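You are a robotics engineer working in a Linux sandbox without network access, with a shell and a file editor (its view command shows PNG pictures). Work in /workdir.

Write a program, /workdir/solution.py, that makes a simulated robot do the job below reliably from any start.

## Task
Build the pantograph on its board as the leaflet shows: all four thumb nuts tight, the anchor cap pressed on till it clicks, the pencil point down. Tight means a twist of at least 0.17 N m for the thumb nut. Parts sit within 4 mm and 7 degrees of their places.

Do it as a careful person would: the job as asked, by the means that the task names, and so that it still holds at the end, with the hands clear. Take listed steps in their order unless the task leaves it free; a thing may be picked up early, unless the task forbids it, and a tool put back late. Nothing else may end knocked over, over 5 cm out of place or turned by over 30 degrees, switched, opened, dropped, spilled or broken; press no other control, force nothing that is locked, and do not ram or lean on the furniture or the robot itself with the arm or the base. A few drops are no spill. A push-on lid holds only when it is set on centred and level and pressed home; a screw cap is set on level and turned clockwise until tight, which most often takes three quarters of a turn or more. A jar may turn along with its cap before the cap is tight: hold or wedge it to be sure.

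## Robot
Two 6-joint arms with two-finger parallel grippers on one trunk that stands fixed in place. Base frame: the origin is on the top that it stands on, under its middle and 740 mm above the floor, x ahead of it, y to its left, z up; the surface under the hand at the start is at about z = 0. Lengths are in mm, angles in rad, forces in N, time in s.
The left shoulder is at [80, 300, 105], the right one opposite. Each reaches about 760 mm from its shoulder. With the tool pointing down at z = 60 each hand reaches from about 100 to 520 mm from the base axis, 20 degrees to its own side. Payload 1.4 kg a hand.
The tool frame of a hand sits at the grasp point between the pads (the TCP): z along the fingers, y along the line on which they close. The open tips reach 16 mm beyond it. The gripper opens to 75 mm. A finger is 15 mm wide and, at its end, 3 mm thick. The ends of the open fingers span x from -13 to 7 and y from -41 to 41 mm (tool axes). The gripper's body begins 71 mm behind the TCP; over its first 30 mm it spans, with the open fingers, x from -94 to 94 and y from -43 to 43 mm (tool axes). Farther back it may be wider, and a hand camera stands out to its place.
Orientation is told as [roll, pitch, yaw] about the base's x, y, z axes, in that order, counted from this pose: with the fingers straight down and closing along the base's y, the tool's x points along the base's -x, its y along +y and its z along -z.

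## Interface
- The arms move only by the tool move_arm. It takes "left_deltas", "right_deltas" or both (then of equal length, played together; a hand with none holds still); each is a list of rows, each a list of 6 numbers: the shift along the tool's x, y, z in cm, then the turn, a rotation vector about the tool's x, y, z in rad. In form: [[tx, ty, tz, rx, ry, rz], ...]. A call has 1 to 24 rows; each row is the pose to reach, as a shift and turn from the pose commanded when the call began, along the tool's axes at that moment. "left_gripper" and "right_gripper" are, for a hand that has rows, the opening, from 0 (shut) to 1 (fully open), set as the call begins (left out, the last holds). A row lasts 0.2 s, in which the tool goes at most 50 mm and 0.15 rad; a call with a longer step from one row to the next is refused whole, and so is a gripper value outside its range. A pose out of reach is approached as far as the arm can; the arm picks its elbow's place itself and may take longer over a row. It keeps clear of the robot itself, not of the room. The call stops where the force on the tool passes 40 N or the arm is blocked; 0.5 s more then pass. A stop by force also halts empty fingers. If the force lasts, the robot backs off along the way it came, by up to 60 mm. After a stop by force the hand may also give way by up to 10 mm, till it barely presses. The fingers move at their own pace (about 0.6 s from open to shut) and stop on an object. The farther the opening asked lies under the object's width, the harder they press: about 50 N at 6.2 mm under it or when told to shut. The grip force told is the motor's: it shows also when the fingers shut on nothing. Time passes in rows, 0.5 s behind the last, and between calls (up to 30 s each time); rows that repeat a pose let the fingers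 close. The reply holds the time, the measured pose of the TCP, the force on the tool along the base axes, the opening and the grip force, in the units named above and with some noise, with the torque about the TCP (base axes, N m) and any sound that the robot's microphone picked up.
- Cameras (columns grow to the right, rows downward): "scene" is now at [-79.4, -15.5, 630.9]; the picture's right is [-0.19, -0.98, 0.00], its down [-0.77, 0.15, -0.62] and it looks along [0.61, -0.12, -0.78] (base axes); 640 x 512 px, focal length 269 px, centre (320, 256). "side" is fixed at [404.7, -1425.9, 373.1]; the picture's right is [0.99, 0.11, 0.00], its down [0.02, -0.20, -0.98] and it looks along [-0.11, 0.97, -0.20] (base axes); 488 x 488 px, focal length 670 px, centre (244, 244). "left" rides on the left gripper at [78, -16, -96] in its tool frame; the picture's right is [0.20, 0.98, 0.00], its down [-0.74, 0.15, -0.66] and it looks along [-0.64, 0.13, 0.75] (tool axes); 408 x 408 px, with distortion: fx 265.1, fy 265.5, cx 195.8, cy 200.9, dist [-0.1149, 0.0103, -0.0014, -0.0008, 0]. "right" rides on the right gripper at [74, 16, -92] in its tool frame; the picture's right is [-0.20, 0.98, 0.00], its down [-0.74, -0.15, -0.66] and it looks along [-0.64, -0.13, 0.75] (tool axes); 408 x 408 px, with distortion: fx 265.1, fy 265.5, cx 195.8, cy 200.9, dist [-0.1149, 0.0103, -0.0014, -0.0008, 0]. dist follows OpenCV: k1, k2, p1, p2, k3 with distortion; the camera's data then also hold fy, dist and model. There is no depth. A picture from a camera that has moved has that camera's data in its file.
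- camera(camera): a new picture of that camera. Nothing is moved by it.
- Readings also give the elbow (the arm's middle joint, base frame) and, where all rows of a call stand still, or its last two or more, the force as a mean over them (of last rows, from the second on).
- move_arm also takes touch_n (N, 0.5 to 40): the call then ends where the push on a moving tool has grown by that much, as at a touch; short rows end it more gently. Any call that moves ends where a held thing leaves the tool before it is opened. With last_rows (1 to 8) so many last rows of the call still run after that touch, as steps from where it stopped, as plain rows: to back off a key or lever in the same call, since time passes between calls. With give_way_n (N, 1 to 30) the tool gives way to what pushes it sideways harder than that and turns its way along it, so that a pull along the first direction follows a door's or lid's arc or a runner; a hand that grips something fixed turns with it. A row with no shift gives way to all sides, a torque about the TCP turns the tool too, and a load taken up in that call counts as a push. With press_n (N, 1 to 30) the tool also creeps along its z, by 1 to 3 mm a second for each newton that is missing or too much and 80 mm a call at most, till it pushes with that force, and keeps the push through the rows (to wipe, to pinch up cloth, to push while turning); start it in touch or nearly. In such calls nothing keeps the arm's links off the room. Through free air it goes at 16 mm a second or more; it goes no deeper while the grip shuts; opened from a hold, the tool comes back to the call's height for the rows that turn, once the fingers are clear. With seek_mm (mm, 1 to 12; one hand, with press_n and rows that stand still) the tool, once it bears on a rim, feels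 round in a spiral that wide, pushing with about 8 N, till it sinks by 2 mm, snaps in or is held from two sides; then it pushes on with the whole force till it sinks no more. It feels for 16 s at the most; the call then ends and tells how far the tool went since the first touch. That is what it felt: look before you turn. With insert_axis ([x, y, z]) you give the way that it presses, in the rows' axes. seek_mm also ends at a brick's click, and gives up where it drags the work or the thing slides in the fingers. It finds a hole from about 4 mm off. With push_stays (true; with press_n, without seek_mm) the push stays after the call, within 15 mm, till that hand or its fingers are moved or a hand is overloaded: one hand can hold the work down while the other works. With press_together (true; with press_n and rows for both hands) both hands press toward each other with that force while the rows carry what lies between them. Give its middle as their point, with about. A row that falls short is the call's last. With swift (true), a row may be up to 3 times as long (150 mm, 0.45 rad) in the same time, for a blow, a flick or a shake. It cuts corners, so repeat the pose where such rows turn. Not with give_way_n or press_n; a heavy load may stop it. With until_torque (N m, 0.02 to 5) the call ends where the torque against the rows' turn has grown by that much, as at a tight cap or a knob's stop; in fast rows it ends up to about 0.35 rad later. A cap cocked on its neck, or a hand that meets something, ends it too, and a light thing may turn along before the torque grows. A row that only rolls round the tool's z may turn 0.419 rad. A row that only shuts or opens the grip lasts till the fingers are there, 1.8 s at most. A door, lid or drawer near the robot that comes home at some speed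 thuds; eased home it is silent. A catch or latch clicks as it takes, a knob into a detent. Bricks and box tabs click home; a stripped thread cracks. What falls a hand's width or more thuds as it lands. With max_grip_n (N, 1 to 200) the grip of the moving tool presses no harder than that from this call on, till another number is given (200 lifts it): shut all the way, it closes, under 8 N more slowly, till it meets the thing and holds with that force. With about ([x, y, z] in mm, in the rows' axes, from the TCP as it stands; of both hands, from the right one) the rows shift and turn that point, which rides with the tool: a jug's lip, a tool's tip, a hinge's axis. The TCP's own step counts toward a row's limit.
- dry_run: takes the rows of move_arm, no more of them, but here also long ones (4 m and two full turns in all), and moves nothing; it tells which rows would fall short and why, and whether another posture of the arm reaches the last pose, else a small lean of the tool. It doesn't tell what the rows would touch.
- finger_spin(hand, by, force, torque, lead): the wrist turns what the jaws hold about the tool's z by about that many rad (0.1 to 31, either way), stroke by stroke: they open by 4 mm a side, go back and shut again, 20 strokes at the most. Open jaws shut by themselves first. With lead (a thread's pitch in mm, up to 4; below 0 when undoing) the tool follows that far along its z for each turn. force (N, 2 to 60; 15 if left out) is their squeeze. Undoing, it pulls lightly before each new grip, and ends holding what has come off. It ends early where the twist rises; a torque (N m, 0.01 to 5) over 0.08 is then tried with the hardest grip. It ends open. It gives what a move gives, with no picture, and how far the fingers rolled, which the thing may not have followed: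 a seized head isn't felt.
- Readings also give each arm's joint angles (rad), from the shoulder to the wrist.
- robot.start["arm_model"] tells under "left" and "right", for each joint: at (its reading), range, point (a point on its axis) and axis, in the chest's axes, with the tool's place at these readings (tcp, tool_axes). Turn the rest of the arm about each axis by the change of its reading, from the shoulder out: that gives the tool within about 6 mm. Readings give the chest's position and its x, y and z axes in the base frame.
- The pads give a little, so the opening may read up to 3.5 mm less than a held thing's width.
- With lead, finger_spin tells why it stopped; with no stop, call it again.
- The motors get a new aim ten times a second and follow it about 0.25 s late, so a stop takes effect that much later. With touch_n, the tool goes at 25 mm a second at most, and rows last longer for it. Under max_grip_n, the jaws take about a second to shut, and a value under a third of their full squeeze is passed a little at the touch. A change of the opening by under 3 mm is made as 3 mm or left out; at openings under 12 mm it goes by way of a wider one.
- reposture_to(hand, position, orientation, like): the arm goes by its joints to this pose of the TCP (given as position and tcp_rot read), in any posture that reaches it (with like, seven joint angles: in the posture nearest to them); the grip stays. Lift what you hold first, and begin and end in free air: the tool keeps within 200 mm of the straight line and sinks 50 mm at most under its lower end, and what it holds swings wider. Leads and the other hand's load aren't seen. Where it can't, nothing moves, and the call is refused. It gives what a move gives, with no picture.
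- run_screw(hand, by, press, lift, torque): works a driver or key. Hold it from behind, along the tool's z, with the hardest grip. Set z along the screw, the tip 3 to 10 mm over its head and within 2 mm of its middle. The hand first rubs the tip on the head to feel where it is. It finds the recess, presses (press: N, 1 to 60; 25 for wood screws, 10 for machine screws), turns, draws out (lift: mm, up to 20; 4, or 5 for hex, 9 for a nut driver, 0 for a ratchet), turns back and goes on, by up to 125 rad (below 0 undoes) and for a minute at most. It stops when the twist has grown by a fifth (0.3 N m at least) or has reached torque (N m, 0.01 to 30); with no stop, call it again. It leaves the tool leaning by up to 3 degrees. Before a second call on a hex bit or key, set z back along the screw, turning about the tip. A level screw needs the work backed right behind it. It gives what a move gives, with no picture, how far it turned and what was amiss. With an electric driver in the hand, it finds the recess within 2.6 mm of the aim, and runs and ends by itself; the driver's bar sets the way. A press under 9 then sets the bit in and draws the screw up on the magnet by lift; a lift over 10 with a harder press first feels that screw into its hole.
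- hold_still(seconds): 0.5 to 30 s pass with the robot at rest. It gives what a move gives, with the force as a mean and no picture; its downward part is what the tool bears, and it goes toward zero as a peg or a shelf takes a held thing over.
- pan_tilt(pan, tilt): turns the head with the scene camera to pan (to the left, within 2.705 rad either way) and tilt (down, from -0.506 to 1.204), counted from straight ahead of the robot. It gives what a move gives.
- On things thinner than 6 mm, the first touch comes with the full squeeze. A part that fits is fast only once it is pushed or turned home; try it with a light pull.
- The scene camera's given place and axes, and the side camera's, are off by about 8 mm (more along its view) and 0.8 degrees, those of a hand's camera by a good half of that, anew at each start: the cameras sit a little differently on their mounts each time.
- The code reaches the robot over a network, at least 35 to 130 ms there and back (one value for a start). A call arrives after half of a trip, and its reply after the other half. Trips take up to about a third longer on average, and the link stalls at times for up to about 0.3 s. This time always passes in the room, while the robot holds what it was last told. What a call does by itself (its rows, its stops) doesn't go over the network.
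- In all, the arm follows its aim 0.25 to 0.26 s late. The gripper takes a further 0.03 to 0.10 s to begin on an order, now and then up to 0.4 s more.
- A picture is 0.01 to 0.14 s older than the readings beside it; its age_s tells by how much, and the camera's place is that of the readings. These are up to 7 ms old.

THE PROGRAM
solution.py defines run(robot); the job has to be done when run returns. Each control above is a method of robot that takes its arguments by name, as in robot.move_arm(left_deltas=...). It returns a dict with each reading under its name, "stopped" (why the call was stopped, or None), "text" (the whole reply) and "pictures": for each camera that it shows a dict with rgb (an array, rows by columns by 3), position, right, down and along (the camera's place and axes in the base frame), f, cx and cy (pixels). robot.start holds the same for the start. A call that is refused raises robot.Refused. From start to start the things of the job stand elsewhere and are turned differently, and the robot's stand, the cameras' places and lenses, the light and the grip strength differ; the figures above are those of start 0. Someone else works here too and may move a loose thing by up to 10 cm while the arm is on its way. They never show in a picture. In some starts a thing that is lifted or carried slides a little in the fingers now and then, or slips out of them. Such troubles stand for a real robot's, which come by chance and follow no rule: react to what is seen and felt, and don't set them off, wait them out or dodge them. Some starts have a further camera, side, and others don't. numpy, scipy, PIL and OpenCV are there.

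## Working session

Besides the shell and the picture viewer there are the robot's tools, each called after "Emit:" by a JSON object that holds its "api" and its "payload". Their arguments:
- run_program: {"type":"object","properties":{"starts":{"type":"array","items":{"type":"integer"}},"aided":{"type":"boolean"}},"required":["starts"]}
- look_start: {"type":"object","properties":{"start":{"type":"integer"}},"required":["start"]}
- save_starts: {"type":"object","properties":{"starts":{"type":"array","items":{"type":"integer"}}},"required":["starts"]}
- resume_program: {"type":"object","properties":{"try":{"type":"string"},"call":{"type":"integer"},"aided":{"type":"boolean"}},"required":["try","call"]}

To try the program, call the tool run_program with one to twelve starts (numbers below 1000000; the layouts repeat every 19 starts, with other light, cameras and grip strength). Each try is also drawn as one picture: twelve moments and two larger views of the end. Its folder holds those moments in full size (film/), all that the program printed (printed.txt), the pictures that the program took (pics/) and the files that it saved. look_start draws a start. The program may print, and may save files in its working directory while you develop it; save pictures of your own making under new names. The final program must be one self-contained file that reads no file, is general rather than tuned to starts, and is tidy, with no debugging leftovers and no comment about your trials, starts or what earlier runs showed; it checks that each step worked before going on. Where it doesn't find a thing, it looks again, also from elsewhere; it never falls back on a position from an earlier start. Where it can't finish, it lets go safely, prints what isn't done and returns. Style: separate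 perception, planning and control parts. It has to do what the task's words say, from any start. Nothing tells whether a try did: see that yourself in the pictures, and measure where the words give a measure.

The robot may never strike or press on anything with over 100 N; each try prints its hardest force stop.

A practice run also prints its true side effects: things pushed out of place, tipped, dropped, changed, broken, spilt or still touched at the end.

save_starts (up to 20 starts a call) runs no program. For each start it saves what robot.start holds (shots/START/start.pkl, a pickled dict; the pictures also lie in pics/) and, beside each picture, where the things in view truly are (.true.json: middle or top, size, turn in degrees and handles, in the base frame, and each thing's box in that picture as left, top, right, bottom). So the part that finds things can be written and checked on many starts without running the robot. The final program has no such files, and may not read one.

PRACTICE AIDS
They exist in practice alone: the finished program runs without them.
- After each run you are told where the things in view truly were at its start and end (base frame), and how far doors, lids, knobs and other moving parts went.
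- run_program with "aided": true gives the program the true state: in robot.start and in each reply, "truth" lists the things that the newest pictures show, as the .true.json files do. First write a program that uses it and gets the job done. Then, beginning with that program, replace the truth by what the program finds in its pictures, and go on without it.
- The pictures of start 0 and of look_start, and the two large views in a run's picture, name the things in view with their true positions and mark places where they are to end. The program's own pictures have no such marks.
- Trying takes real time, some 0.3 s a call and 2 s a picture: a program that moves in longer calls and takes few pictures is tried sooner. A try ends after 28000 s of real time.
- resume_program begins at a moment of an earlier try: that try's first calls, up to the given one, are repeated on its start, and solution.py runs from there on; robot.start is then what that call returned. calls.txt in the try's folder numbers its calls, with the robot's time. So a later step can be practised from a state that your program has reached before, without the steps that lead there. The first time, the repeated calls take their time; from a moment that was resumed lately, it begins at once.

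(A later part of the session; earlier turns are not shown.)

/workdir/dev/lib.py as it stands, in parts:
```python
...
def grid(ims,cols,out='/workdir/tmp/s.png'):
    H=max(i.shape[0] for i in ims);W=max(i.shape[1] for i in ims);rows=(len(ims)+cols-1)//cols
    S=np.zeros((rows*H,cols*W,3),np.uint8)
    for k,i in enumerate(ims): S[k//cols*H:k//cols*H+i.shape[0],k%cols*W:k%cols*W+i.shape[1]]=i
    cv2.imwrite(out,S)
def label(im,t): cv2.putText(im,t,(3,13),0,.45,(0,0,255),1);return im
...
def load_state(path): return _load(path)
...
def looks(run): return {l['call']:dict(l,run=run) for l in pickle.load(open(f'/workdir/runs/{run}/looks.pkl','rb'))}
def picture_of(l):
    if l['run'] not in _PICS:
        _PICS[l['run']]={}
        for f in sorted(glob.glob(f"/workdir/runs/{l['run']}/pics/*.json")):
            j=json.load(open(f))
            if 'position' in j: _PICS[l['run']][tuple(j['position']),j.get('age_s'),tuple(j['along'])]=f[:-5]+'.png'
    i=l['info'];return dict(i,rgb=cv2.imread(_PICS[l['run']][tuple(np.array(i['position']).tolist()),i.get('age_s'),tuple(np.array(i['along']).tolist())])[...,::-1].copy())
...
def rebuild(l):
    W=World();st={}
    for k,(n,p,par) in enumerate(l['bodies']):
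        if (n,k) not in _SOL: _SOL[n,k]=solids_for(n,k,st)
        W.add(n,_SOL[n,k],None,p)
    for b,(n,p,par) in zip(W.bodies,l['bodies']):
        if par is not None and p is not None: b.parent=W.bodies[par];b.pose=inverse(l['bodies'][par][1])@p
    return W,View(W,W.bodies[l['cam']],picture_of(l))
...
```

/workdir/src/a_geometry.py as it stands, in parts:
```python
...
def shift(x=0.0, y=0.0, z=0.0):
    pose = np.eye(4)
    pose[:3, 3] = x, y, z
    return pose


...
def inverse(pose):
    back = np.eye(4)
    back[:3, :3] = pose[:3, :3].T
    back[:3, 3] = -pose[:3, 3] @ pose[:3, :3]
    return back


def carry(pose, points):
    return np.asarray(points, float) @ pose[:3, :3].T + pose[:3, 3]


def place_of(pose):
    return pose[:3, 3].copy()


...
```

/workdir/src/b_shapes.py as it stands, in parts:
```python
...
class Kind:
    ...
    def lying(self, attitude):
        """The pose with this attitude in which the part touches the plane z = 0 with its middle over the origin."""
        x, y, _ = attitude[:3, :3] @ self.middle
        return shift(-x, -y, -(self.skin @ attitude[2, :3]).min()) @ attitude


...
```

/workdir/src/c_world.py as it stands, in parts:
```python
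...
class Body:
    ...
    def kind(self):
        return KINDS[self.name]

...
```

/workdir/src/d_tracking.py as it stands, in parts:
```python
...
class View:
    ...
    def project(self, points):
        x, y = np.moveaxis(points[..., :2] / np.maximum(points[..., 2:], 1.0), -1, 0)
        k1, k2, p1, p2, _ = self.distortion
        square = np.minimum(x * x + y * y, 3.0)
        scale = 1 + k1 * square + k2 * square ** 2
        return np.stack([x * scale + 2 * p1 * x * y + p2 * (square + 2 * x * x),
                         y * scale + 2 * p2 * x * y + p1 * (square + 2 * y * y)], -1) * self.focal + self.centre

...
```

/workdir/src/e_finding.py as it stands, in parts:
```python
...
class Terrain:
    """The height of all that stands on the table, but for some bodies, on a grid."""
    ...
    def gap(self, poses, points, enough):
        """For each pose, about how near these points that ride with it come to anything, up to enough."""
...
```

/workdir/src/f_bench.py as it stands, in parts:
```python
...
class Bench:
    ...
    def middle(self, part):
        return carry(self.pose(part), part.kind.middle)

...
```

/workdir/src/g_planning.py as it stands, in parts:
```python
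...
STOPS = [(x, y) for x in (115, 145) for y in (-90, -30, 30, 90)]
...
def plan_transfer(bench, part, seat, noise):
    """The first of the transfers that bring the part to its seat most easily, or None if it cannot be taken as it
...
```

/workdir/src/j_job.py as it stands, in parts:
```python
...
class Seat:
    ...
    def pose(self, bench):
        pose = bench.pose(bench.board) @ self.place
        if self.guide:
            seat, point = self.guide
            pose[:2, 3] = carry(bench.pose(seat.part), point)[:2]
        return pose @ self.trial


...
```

```bash
cd /workdir/dev && ./lg 048_225 493 700 'line up|offset|  look' 240 | head -50; echo; ./lg 048_210 2183 2450 'line up|offset|  look' 240 | head -60
```

```text
 529.3 c310 look 310 r: bar_board 47 q0.92 d4.4/10
 529.3 c310 guesses 2 [1. 1. 1. 1.] 0.94 S0 z25 [((0.9), 0.86)] | 0.74 u4 z20 [((0.7), 0.78)]
 535.6 c312 look 312 r: bar_board 65 q0.97 d1.3/2
 535.6 c312 guesses 2 [2. 2. 2. 2.] 0.98 S0 z26 [((0.9), 0.86), ((0.97), 0.93)] | 0.85 u1 z25 [((0.7), 0.78), ((0.97), 0.94)]
 535.6 c312 ADOPTED short bar true-est [0.4 1.1] low 26.0/26.0 tilt 0/0
 535.6 c312 PINCH short bar cost 6.0 left width 44 from [175.49 309.58 30.02] axis [-0. -0. 1.] y [-0.94 0.18 0.3 ] z [-0.31 -0.03 -0.95] to [115. -30. 4.04]
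 535.6 c312 SETBACK no clear way for the right hand
 544.1 c316 look 316 r: short_bar 32 q0.97 d0.2/4; bar_board 80 q0.96 d0.6/1
 544.1 c316 guesses 2 [1. 1. 1. 1.] 0.99 S0 z25 [((0.93), 0.92)] | 0.92 u1 z20 [((0.96), 0.88)]
 550.3 c318 look 318 r: bar_board 64 q0.90 d0.1/2
 550.3 c318 guesses 2 [2. 2. 2. 2.] 0.99 S0 z25 [((0.93), 0.92), ((0.96), 0.89)] | 0.92 u3 z24 [((0.96), 0.88), ((0.96), 0.88)]
 550.3 c318 ADOPTED short bar true-est [1.5 1.6] low 26.0/26.0 tilt 0/0
 550.3 c318 PINCH short bar cost 5.8 left width 44 from [174.33 309.13 29.98] axis [ 0. -0. 1.] y [-0.94 0.18 0.3 ] z [-0.31 -0.02 -0.95] to [115. -30. 4.01]
 576.3 c324 look 324 l: short_bar 25 q0.96 d1.4/3; bar_board 40 q0.98 d1.2/4
 576.3 c324 drift 2.0
 578.5 c326 look 326 l: short_bar 32 q0.97 d2.1/2; bar_board 36 q0.97 d0.3/1; short_bar 32 q0.88 d0.2/1
 578.5 c326 drift 2.0
 580.8 c328 look 328 l: bar_board 36 q0.97 d0.2/1; short_bar 32 q0.97 d0.3/1
 580.8 c329 look 329 l: bar_board 36 q0.97 d0.0/0; short_bar 32 q0.94 d0.2/1
 580.8 c329 before grip true-est [ 0.1 -0. ] low 26.0/25.2 tilt 0/0 aside [0. 0. 0.] left [ 0.47 -0.23 -0.37]
 583.4 c331 pinched 22.1 56.8
 615.2 c344 look 344 r: board 51 q0.91 d0.8/2
 615.2 c344 guesses 2 [1. 1. 1. 1.] 0.98 S0 z-0 [((0.95), 0.88)] | 0.91 u1 z0 [((0.94), 0.88)]
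 622.3 c346 look 346 r: board 70 q0.94 d0.3/2; tracer_pivot 10 q0.84 d0.2/2; short_bar 25 q0.92 d0.1/1
 622.3 c346 guesses 2 [2. 2. 2. 2.] 0.93 S0 z0 [((0.95), 0.88), ((0.9), 0.74)] | 0.87 u2 z-1 [((0.94), 0.88), ((0.9), 0.75)]
 622.3 c346 ADOPTED short bar true-est [0.9 0.5] low 0.0/-0.0 tilt 0/0
 622.3 c346 PLAN short bar cost 8.8 take 4.7 direct 8.8 left final grip [-23.58 0. 18.86] lean -30 q [-1.2 0.1 0.58 -0.93 -0.47 -1.02] [-0.75 0.29 0.19 -0.47 -0.53 -1.56]
 660.0 c355 look 355 l: short_bar 77 q0.89 d0.1/2; board 92 q0.95 d0.9/3; tracer_pivot 12 q0.74 d0.1/2; short_bar 20 q0.76 d0.3/3; socket_bar 20 q0.90 d0.3/3
 660.0 c355 drift 0.6
 662.5 c357 look 357 l: short_bar 78 q0.96 d1.1/5; board 78 q0.91 d0.9/3; !short_bar 9 q0.61 d0.0/0; socket_bar 12 q0.92 d0.2/4; short_bar 78 q0.97 d0.4/4
 662.5 c357 drift 0.8
 664.8 c359 look 359 l: board 61 q0.81 d0.3/0; socket_bar 14 q0.94 d0.0/2; short_bar 68 q0.87 d0.1/2
 666.1 c361 look 361 l: board 61 q0.87 d0.3/1; socket_bar 14 q0.94 d0.1/1; short_bar 67 q0.91 d0.1/2
 666.1 c361 before grip true-est [ 0.9 -0.4] low 0.0/-1.0 tilt 0/0 aside [0. 0. 0.] left [-0.76 -0.37 -0.3 ]
 668.4 c363 gripped 20.9 56.8
 668.4 c363 in hand [-0.79 -0.3 -0.31 0.12 -0.78 7.6 ]
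 670.6 c365 look 365 l: board 68 q0.90 d0.4/1; socket_bar 11 q0.92 d0.1/3; short_bar 58 q0.66 d0.3/3; short_bar 58 q0.70 d0.5/4; short_bar 58 q0.68 d0.7/9
 670.6 c365 grip check [-0.1 0.1 -0.09 0.78 2.85 1.87] true-est [-0.1 -0.1] low 18.0/17.3 tilt 0/0
 675.6 c368 look 368 l: board 63 q0.76 d0.4/2; !black_pivot 9 q0.75 d0.3/10; plain_long_bar 90 q0.88 d0.1/6; short_bar 27 q0.82 d0.1/2; socket_bar 69 q0.94 d0.3/4; short_bar 50 q0.71 d0.2/6
 675.6 c368 grip check [ 0.02 0.11 0.05 2.79 -3.99 0.8 ] true-est [-0.9 0.1] low 74.0/74.5 tilt 0/0
 677.5 c370 look 370 l: board 57 q0.77 d0.4/1; !black_pivot 8 q0.51 d0.1/6; plain_long_bar 96 q0.92 d0.4/6; short_bar 21 q0.78 d0.1/2; socket_bar 58 q0.97 d0.1/3; short_bar 53 q0.67 d0.1/1
 680.3 c373 look 373 l: board 55 q0.77 d0.4/1; plain_long_bar 94 q0.90 d0.1/5; short_bar 20 q0.77 d0.1/1; socket_bar 59 q0.95 d0.0/1; short_bar 56 q0.65 d0.1/1
 681.8 c375 look 375 l: board 55 q0.77 d0.1/0; plain_long_bar 95 q0.91 d0.2/4; short_bar 20 q0.77 d0.0/1; socket_bar 59 q0.95 d0.1/1; short_bar 56 q0.67 d0.0/1
 683.2 c377 look 377 l: board 55 q0.76 d0.2/0; plain_long_bar 97 q0.89 d0.1/3; short_bar 20 q0.81 d0.0/0; socket_bar 59 q0.95 d0.1/1; short_bar 56 q0.65 d0.1/0
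 685.5 c379 look 379 l: board 35 q0.67 d0.2/0; board 194 q0.83 d0.4/1; board 198 q0.85 d0.7/2; plain_long_bar 87 q0.91 d0.1/2; short_bar 18 q0.79 d0.1/1; socket_bar 46 q0.98 d0.2/1; short_bar 54 q0.75 d0.2/1
 688.5 c381 look 381 l: board 31 q0.72 d0.1/0; plain_long_bar 75 q0.93 d0.3/2; short_bar 21 q0.73 d0.1/1; socket_bar 35 q0.97 d0.1/2; short_bar 19 q0.60 d0.1/0
 689.8 c382 sunk 1.5
 689.8 c383 look 383 l: board 31 q0.72 d0.1/0; plain_long_bar 75 q0.95 d0.2/1; short_bar 21 q0.73 d0.2/1; socket_bar 35 q0.97 d0.2/1; short_bar 18 q0.63 d0.1/0
 694.4 c387 look 387 l: board 62 q0.79 d0.8/4; plain_long_bar 91 q0.97 d0.2/3; short_bar 28 q0.66 d0.1/2; short_bar 47 q0.96 d0.4/3
 694.4 c387 SEATED short bar [ 0.1 -0.27 0.02 -0.04 -1.23 0.93] true-est [-1. 0.3] low 37.0/36.9 tilt 0/0

2183.2 c1126 DONE thumb nut on the tracer pivot 0
2183.2 c1126 CHECKPOINT 1126 cpu 167
2199.0 c1132 look 1132 r: !pivot_board 8 q0.76 d0.7/2
2199.0 c1132 guesses 12 False 0.99 S90 z-0 [((0.92), 0.94)] | 0.97 S90 z0 [((0.88), 0.94)] | 0.97 S90 z-0 [((0.88), 0.94)] | 0.94 u71 z1 [((0.95), 0.93)]
2208.8 c1133 SHORT ["right hand out of reach, approached as far as the arm can: row 12 (row 12: the arm would meet the robot's body; short by 5.0 mm and 0.122 rad)"] [-0.43 -0.43 0.78 -0.33 -0.02 -0.22]
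2208.8 c1133 SETBACK the right arm has fallen short
2219.8 c1138 look 1138 r: pivot_board 11 q0.79 d0.4/1
2219.8 c1138 guesses 12 False 0.97 S90 z0 [((0.89), 0.93)] | 0.96 S90 z0 [((0.88), 0.93)] | 0.95 u73 z1 [((0.95), 0.94)] | 0.94 S90 z0 [((0.84), 0.93)]
2231.8 c1141 look 1141 r: pivot_board 32 q0.97 d0.2/1
2231.8 c1141 guesses 12 False 0.97 S90 z0 [((0.89), 0.93), ((0.93), 0.88)] | 0.96 S90 z0 [((0.88), 0.93), ((0.93), 0.88)] | 0.96 S90 z0 [((0.84), 0.93), ((0.94), 0.88)] | 0.93 S90 z0 [((0.76), 0.93), ((0.94), 0.88)]
2231.8 c1141 ADOPTED anchor cap true-est [-1.3 0.1] low -1.0/0.0 tilt 90/90
2231.8 c1141 PLAN anchor cap cost 21.2 take 1.5 direct inf right relay grip [10.94 0. 11.64] lean 84 q [-0.26 -0.35 0.95 -0.66 0.08 1.06] [ 1.4 0.35 0.24 -0.7 0.03 0.19]
2245.6 c1144 look 1144 r: anchor_cap 39 q0.93 d0.2/0; pivot_board 21 q0.84 d1.2/3
2245.6 c1144 drift 0.3
2248.1 c1146 look 1146 r: anchor_cap 44 q0.89 d0.7/1; pivot_board 19 q0.77 d1.0/2; anchor_cap 43 q0.84 d0.5/2
2248.1 c1146 drift 0.4
2250.7 c1148 look 1148 r: !pivot_board 9 q0.72 d0.4/1; anchor_cap 36 q0.70 d0.6/2
2250.7 c1149 look 1149 r: !pivot_board 9 q0.77 d0.1/0; anchor_cap 36 q0.81 d0.2/1
2250.7 c1149 before grip true-est [-1. -0.4] low -1.0/0.3 tilt 90/90 aside [0. 0. 0.] left [-0.23 -0.08 0.19]
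2253.1 c1151 gripped 16.8 56.2
2253.1 c1151 in hand [-0.15 -0.04 0.21 -0.95 3. -3.43]
2255.3 c1153 look 1153 r: pivot_board 19 q0.74 d0.4/1; anchor_cap 12 q0.92 d0.3/2
2255.3 c1153 grip check [ 0.03 -0.03 -0.02 -1.32 0.29 -0.11] true-est [-1.2 -0.8] low 19.0/20.4 tilt 90/90
2263.3 c1156 look 1156 r: board 48 q0.85 d1.2/3; short_bar 18 q0.89 d0.1/0; thumb_nut 45 q0.71 d0.2/5; anchor_cap 12 q0.92 d0.4/2
2263.3 c1156 grip check [0. 0. 0.03 0.22 0.58 0.02] true-est [-0.2 -1.5] low 25.0/25.8 tilt 90/90
2266.7 c1158 set down true-est [ 0. -1.2] low -1.0/-0.1 tilt 89/90
2270.6 c1161 CHECKPOINT 1161 cpu 190
2289.5 c1168 look 1168 l: board 82 q0.78 d0.5/2; thumb_nut 46 q0.85 d0.2/5
2289.5 c1168 guesses 12 False 1.01 S90 z-0 [((0.98), 0.92)] | 1.01 S90 z-0 [((0.98), 0.92)] | 1.01 S90 z0 [((0.98), 0.92)] | 0.96 u48 z-1 [((0.98), 0.94)]
2298.1 c1170 look 1170 l: board 39 q0.83 d0.5/1; socket_bar 28 q0.65 d0.1/0
2298.1 c1170 guesses 12 False 1.01 S90 z-0 [((0.98), 0.92), ((0.98), 0.94)] | 1.01 S90 z-0 [((0.98), 0.92), ((0.98), 0.93)] | 1.01 S90 z-0 [((0.98), 0.92), ((0.98), 0.93)] | 0.94 S90 z0 [((0.88), 0.9), ((0.84), 0.9)]
2298.1 c1170 ADOPTED anchor cap true-est [ 0.5 -3.3] low -1.0/-0.0 tilt 90/90
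2298.1 c1170 PLAN anchor cap cost 20.3 take 0.9 direct inf right relay grip [-11. 0. 10.] lean -90 q [ 1.4 0.46 0.09 -0.56 0.01 0.17] [ 1.34 0.03 0.64 -0.68 0.01 0.25]
2330.9 c1178 look 1178 r: anchor_cap 43 q0.98 d0.2/3; board 56 q0.87 d1.0/2; thumb_nut 46 q0.72 d0.2/2
2330.9 c1178 drift 0.2
2333.2 c1180 look 1180 r: anchor_cap 47 q0.83 d0.2/5; board 48 q0.89 d1.0/2; short_bar 17 q0.94 d0.1/1; thumb_nut 47 q0.79 d0.1/3; anchor_cap 47 q0.83 d0.3/5
2333.2 c1180 drift 0.1
2335.4 c1182 look 1182 r: board 44 q0.91 d0.4/1; short_bar 9 q0.90 d0.0/0; thumb_nut 23 q0.85 d0.1/3; anchor_cap 43 q0.83 d0.2/6
2335.4 c1183 look 1183 r: board 44 q0.91 d0.1/0; short_bar 9 q0.90 d0.0/0; thumb_nut 24 q0.81 d0.0/3; anchor_cap 43 q0.83 d0.1/5
2335.4 c1183 before grip true-est [ 0.6 -3.4] low -1.0/0.0 tilt 90/90 aside [0. 0. 0.] left [-0.58 0.9 0.6 ]
2338.0 c1185 gripped 16.8 55.9
2338.0 c1185 in hand [ -0.22 1.01 0.61 0.55 6.94 -14. ]
2340.0 c1187 look 1187 r: board 48 q0.86 d0.3/1; short_bar 16 q0.94 d0.1/1; thumb_nut 43 q0.86 d0.0/1; anchor_cap 23 q0.71 d0.4/24
2340.0 c1187 grip check [ 0.01 0.2 -0.03 17.18 4.16 0.08] true-est [ 0.5 -3.8] low 18.0/19.3 tilt 90/90
2342.8 c1189 look 1189 r: board 30 q0.83 d1.0/2; anchor_cap 23 q0.71 d0.4/11
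2342.8 c1189 grip check [-0.06 0.01 -0. 2.76 5.06 -0.02] true-est [ 0.1 -3.6] low 23.0/24.0 tilt 90/91
2346.5 c1191 set down true-est [ 0.1 -3.1] low -1.0/-0.0 tilt 90/91
2350.7 c1194 CHECKPOINT 1194 cpu 201
2353.1 c1196 look 1196 r: pivot_board 12 q0.78 d1.2/4; board 26 q0.90 d1.0/1
2353.1 c1196 guesses 12 False 1.02 S90 z0 [((0.98), 0.93)] | 1.02 S90 z0 [((0.98), 0.93)] | 1.02 S90 z0 [((0.98), 0.93)] | 0.97 u81 z2 [((0.98), 0.97)]
2362.1 c1198 look 1198 r: pivot_board 14 q0.83 d1.4/4; board 57 q0.93 d0.9/1
2362.1 c1198 guesses 12 False 1.01 S90 z-0 [((0.98), 0.93), ((0.98), 0.92)] | 1.01 S90 z-0 [((0.98), 0.93), ((0.98), 0.92)] | 1.01 S90 z-0 [((0.98), 0.93), ((0.98), 0.92)] | 0.96 u89 z0 [((0.98), 0.97), ((0.98), 0.93)]
2362.1 c1198 ADOPTED anchor cap true-est [ 0.8 -0.4] low -1.0/-0.0 tilt 90/90
2362.1 c1198 PLAN anchor cap cost 20.6 take 1.1 direct inf left relay grip [-10.94 0. 7.86] lean -96 q [-1.47 0.6 -0.16 -0.61 -0.01 -0.11] [-1.25 -0.03 0.68 -0.8 -0.03 -0.34]
2384.2 c1204 look 1204 l: anchor_cap 48 q0.98 d0.1/1; board 30 q0.85 d0.9/2; pivot_board 16 q0.68 d0.6/2; pivot_board 50 q0.87 d1.6/5; pivot_board 50 q0.93 d2.6/7
2384.2 c1204 drift 0.3
2386.7 c1206 look 1206 l: anchor_cap 47 q0.85 d0.6/2; board 20 q0.82 d0.5/1; !pivot_board 10 q0.55 d0.2/1; anchor_cap 43 q0.84 d0.4/1
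2386.7 c1206 drift 0.2
2388.9 c1208 look 1208 l: !board 9 q0.71 d0.6/2; pivot_board 10 q0.82 d0.9/2; anchor_cap 43 q0.85 d0.4/3
2391.5 c1211 look 1211 l: !board 9 q0.71 d0.2/1; !pivot_board 9 q0.77 d0.4/1; anchor_cap 43 q0.90 d0.7/3
```

```bash
cd /workdir/dev && grep -E "PLAN anchor|set down" ../runs/048_start210/log.txt | tail -9 | cut -c1-220; for r in ../runs/04[58]_*; do echo -n "$(basename $r): "; grep -E "PLAN|DONE" $r/log.txt | awk '{ if ($3=="DONE") { if (n>2) printf "%s%s x%d; ", $4,$5,n; n=0 } else n++ }'; echo; done; ls ../runs/048_start210/state*
```

```text
2231.8 c1141 PLAN anchor cap cost 21.2 take 1.5 direct inf right relay grip [10.94  0.   11.64] lean 84 q [-0.26 -0.35  0.95 -0.66  0.08  1.06] [ 1.4   0.35  0.24 -0.7   0.03  0.19]
2266.7 c1158 set down true-est [ 0.  -1.2] low -1.0/-0.1 tilt 89/90
2298.1 c1170 PLAN anchor cap cost 20.3 take 0.9 direct inf right relay grip [-11.   0.  10.] lean -90 q [ 1.4   0.46  0.09 -0.56  0.01  0.17] [ 1.34  0.03  0.64 -0.68  0.01  0.25]
2346.5 c1191 set down true-est [ 0.1 -3.1] low -1.0/-0.0 tilt 90/91
2362.1 c1198 PLAN anchor cap cost 20.6 take 1.1 direct inf left relay grip [-10.94   0.     7.86] lean -96 q [-1.47  0.6  -0.16 -0.61 -0.01 -0.11] [-1.25 -0.03  0.68 -0.8  -0.03 -0.34]
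2402.4 c1219 set down true-est [ 0.9 -0.6] low -1.0/-0.3 tilt 90/91
2417.9 c1227 PLAN anchor cap cost 15.3 take 3.6 direct 24.5 right relay grip [ 9.66  0.   18.16] lean 54 q [ 1.29  0.17  0.57 -1.37  0.18  0.26] [ 1.31  0.64  0.09 -0.13 -0.13  0.24]
2463.3 c1248 set down true-est [-0.1 -1.2] low 0.0/-1.2 tilt 17/16
2477.8 c1255 PLAN anchor cap cost 1.2 take 0.9 direct 1.2 left final grip [ 0.   0.  19.5] lean -0 q [-1.4   0.71 -0.32 -0.45  0.01 -0.19] [-0.51 -0.12  0.62 -0.56  0.01  0.07]
045_start110: 
045_start217: thumbnut x3; 
045_start234: thumbnut x3; 
045_start246: 
045_start256: thumbnut x3; 
045_start79: pivotin x3; 
045_start81: 
045_start83: 
045_start88: 
045_start90: 
045_start96: thumbnut x4; anchorcap x4; 
045_start97: anchorcap x6; 
048_start210: anchorcap x5; 
048_start211: anchorcap x4; 
048_start212: 
048_start214: 
048_start216: socketbar x5; 
048_start218: 
048_start221: 
048_start223: pivotin x3; thumbnut x3; 
048_start225: 
048_start226: 
048_start227: 
048_start236: thumbnut x3; 
../runs/048_start210/state1126.pkl
../runs/048_start210/state1161.pkl
../runs/048_start210/state1194.pkl
../runs/048_start210/state1222.pkl
../runs/048_start210/state1251.pkl
../runs/048_start210/state1289.pkl
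../runs/048_start210/state1332.pkl
../runs/048_start210/state1337.pkl
../runs/048_start210/state136.pkl
../runs/048_start210/state17.pkl
../runs/048_start210/state171.pkl
../runs/048_start210/state216.pkl
../runs/048_start210/state255.pkl
../runs/048_start210/state289.pkl
../runs/048_start210/state328.pkl
../runs/048_start210/state368.pkl
../runs/048_start210/state525.pkl
../runs/048_start210/state53.pkl
../runs/048_start210/state567.pkl
../runs/048_start210/state722.pkl
../runs/048_start210/state757.pkl
../runs/048_start210/state88.pkl
../runs/048_start210/state918.pkl
../runs/048_start210/state946.pkl
../runs/048_start210/state988.pkl
```

```bash
cd /workdir/dev && cat > u4.py <<'EOF'
from lib import *
import io
def say(*a): print('   ',*[x for x in a[2:11]])
for run,c in(('048_start210',1161),('048_start210',1194),('048_start210',1222)):
    B=load_state(f'/workdir/runs/{run}/state{c}.pkl'); cap=[p for p in B.parts if p.name=='anchor cap'][0]; seat=B.steps[12]
    print(run,c,B.middle(cap),B.pose(cap)[:3,2])
    T=Terrain(B.world,[cap]); print('free',[s for s in STOPS if T.gap(shift(*s,19)@cap.kind.lying(np.eye(4))[None],cap.kind.skin,18)[0]>=18])
    for k in range(5):
        t0=time.time(); tr=plan_transfer(B,cap,seat,0); print('      ->',place_of(tr.target).round(),tr.target[:3,2].round(2),'%.1fs'%(time.time()-t0))
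    L=looks(run); n=[k for k in sorted(L) if k>c][2]; P=[p for nm,p,_ in L[n]['bodies'] if nm=='anchor cap'][0]; print('   located',carry(P,cap.kind.middle),P[:3,2])
EOF
python u4.py
```

```text
048_start210 1161 [115.98  29.47   9.05] [-0.   -1.    0.01]
free [(115, -90), (115, -30), (115, 30), (115, 90), (145, -90), (145, -30), (145, 30), (145, 90)]
      -> [117. -29.   3.] [-0.27 -0.15  0.95] 3.7s
      -> [118.  29.   3.] [-0.3   0.08  0.95] 3.5s
      -> [118.  29.   3.] [-0.3   0.08  0.95] 3.5s
      -> [118.  29.   3.] [-0.3   0.08  0.95] 4.3s
      -> [147. -91.   3.] [-0.27  0.15  0.95] 4.6s
   located [115.85  31.57   8.69] [ 0.01  1.   -0.  ]
048_start210 1194 [113.98 -91.46   8.97] [-0.01  1.   -0.02]
free [(115, -90), (115, -30), (115, 30), (115, 90), (145, -90), (145, -30), (145, 30), (145, 90)]
      -> [144.  27.   3.] [0.08 0.3  0.95] 4.3s
      -> [144.  27.   3.] [0.08 0.3  0.95] 3.8s
      -> [144.  87.   3.] [0.08 0.3  0.95] 3.7s
      -> [144.  27.   3.] [0.08 0.3  0.95] 3.9s
      -> [144.  27.   3.] [0.08 0.3  0.95] 3.0s
   located [113.29 -94.4    8.7 ] [ 0.01 -1.    0.  ]
048_start210 1222 [145.18  90.7    8.67] [-0.   -1.   -0.01]
free [(115, -90), (115, -30), (115, 30), (115, 90), (145, -90), (145, -30), (145, 30), (145, 90)]
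      -> [115. -27.   3.] [-0.   -0.31  0.95] 2.4s
      -> [144. -27.   3.] [ 0.08 -0.3   0.95] 3.6s
      -> [144. -27.   3.] [ 0.08 -0.3   0.95] 4.5s
      -> [144. -27.   3.] [ 0.08 -0.3   0.95] 3.5s
      -> [115. -27.   3.] [-0.   -0.31  0.95] 3.2s
   located [145.07  90.73   8.71] [ 0.02 -1.   -0.  ]
```

```bash
cd /workdir/dev && cat > u5.py <<'EOF'
from lib import *
run='048_start210'; L=looks(run); ims=[]
for c,ref in((1138,1144),(1141,1144),(1144,1144),(1146,1146),(1156,1156),(1168,1178),(1170,1178),(1178,1178),(1180,1180),(1196,1204),(1198,1204),(1204,1204),(1206,1206),(1225,1230),(1227,1230)):
    if c not in L: c=min(L,key=lambda k:abs(k-c))
    if ref not in L: ref=min([k for k in L if k>=ref])
    W,v=rebuild(L[c]); P=[p for nm,p,_ in L[ref]['bodies'] if nm=='anchor cap'][0]; p=inverse(W.pose(v.camera))@P
    m=v.project(carry(p,[0,0,9])); top=v.project(carry(p,[0,0,18])); x,y=m.round().astype(int)
    im=np.pad(picture_of(L[c])['rgb'][...,::-1],((45,45),(45,45),(0,0)))[max(y,0):y+90,max(x,0):x+90]
    im=cv2.resize(im,(360,360),interpolation=cv2.INTER_CUBIC); cv2.arrowedLine(im,(180,180),tuple(((top-m)*4+180).astype(int).tolist()),(0,0,255),1)
    ims.append(label(im,str(c)))
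grid(ims,5)
EOF
python u5.py && echo ok
```

```text
ok
```

```bash
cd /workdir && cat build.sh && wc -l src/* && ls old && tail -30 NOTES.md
```

```text
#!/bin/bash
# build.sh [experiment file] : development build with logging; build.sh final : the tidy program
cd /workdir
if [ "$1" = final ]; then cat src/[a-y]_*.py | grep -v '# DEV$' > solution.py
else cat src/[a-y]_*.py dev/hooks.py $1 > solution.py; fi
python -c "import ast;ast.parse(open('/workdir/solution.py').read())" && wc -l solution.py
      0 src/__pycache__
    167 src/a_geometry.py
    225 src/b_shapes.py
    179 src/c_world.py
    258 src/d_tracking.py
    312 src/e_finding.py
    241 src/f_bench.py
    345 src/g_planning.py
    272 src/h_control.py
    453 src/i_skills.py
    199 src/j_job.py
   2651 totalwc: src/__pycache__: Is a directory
```

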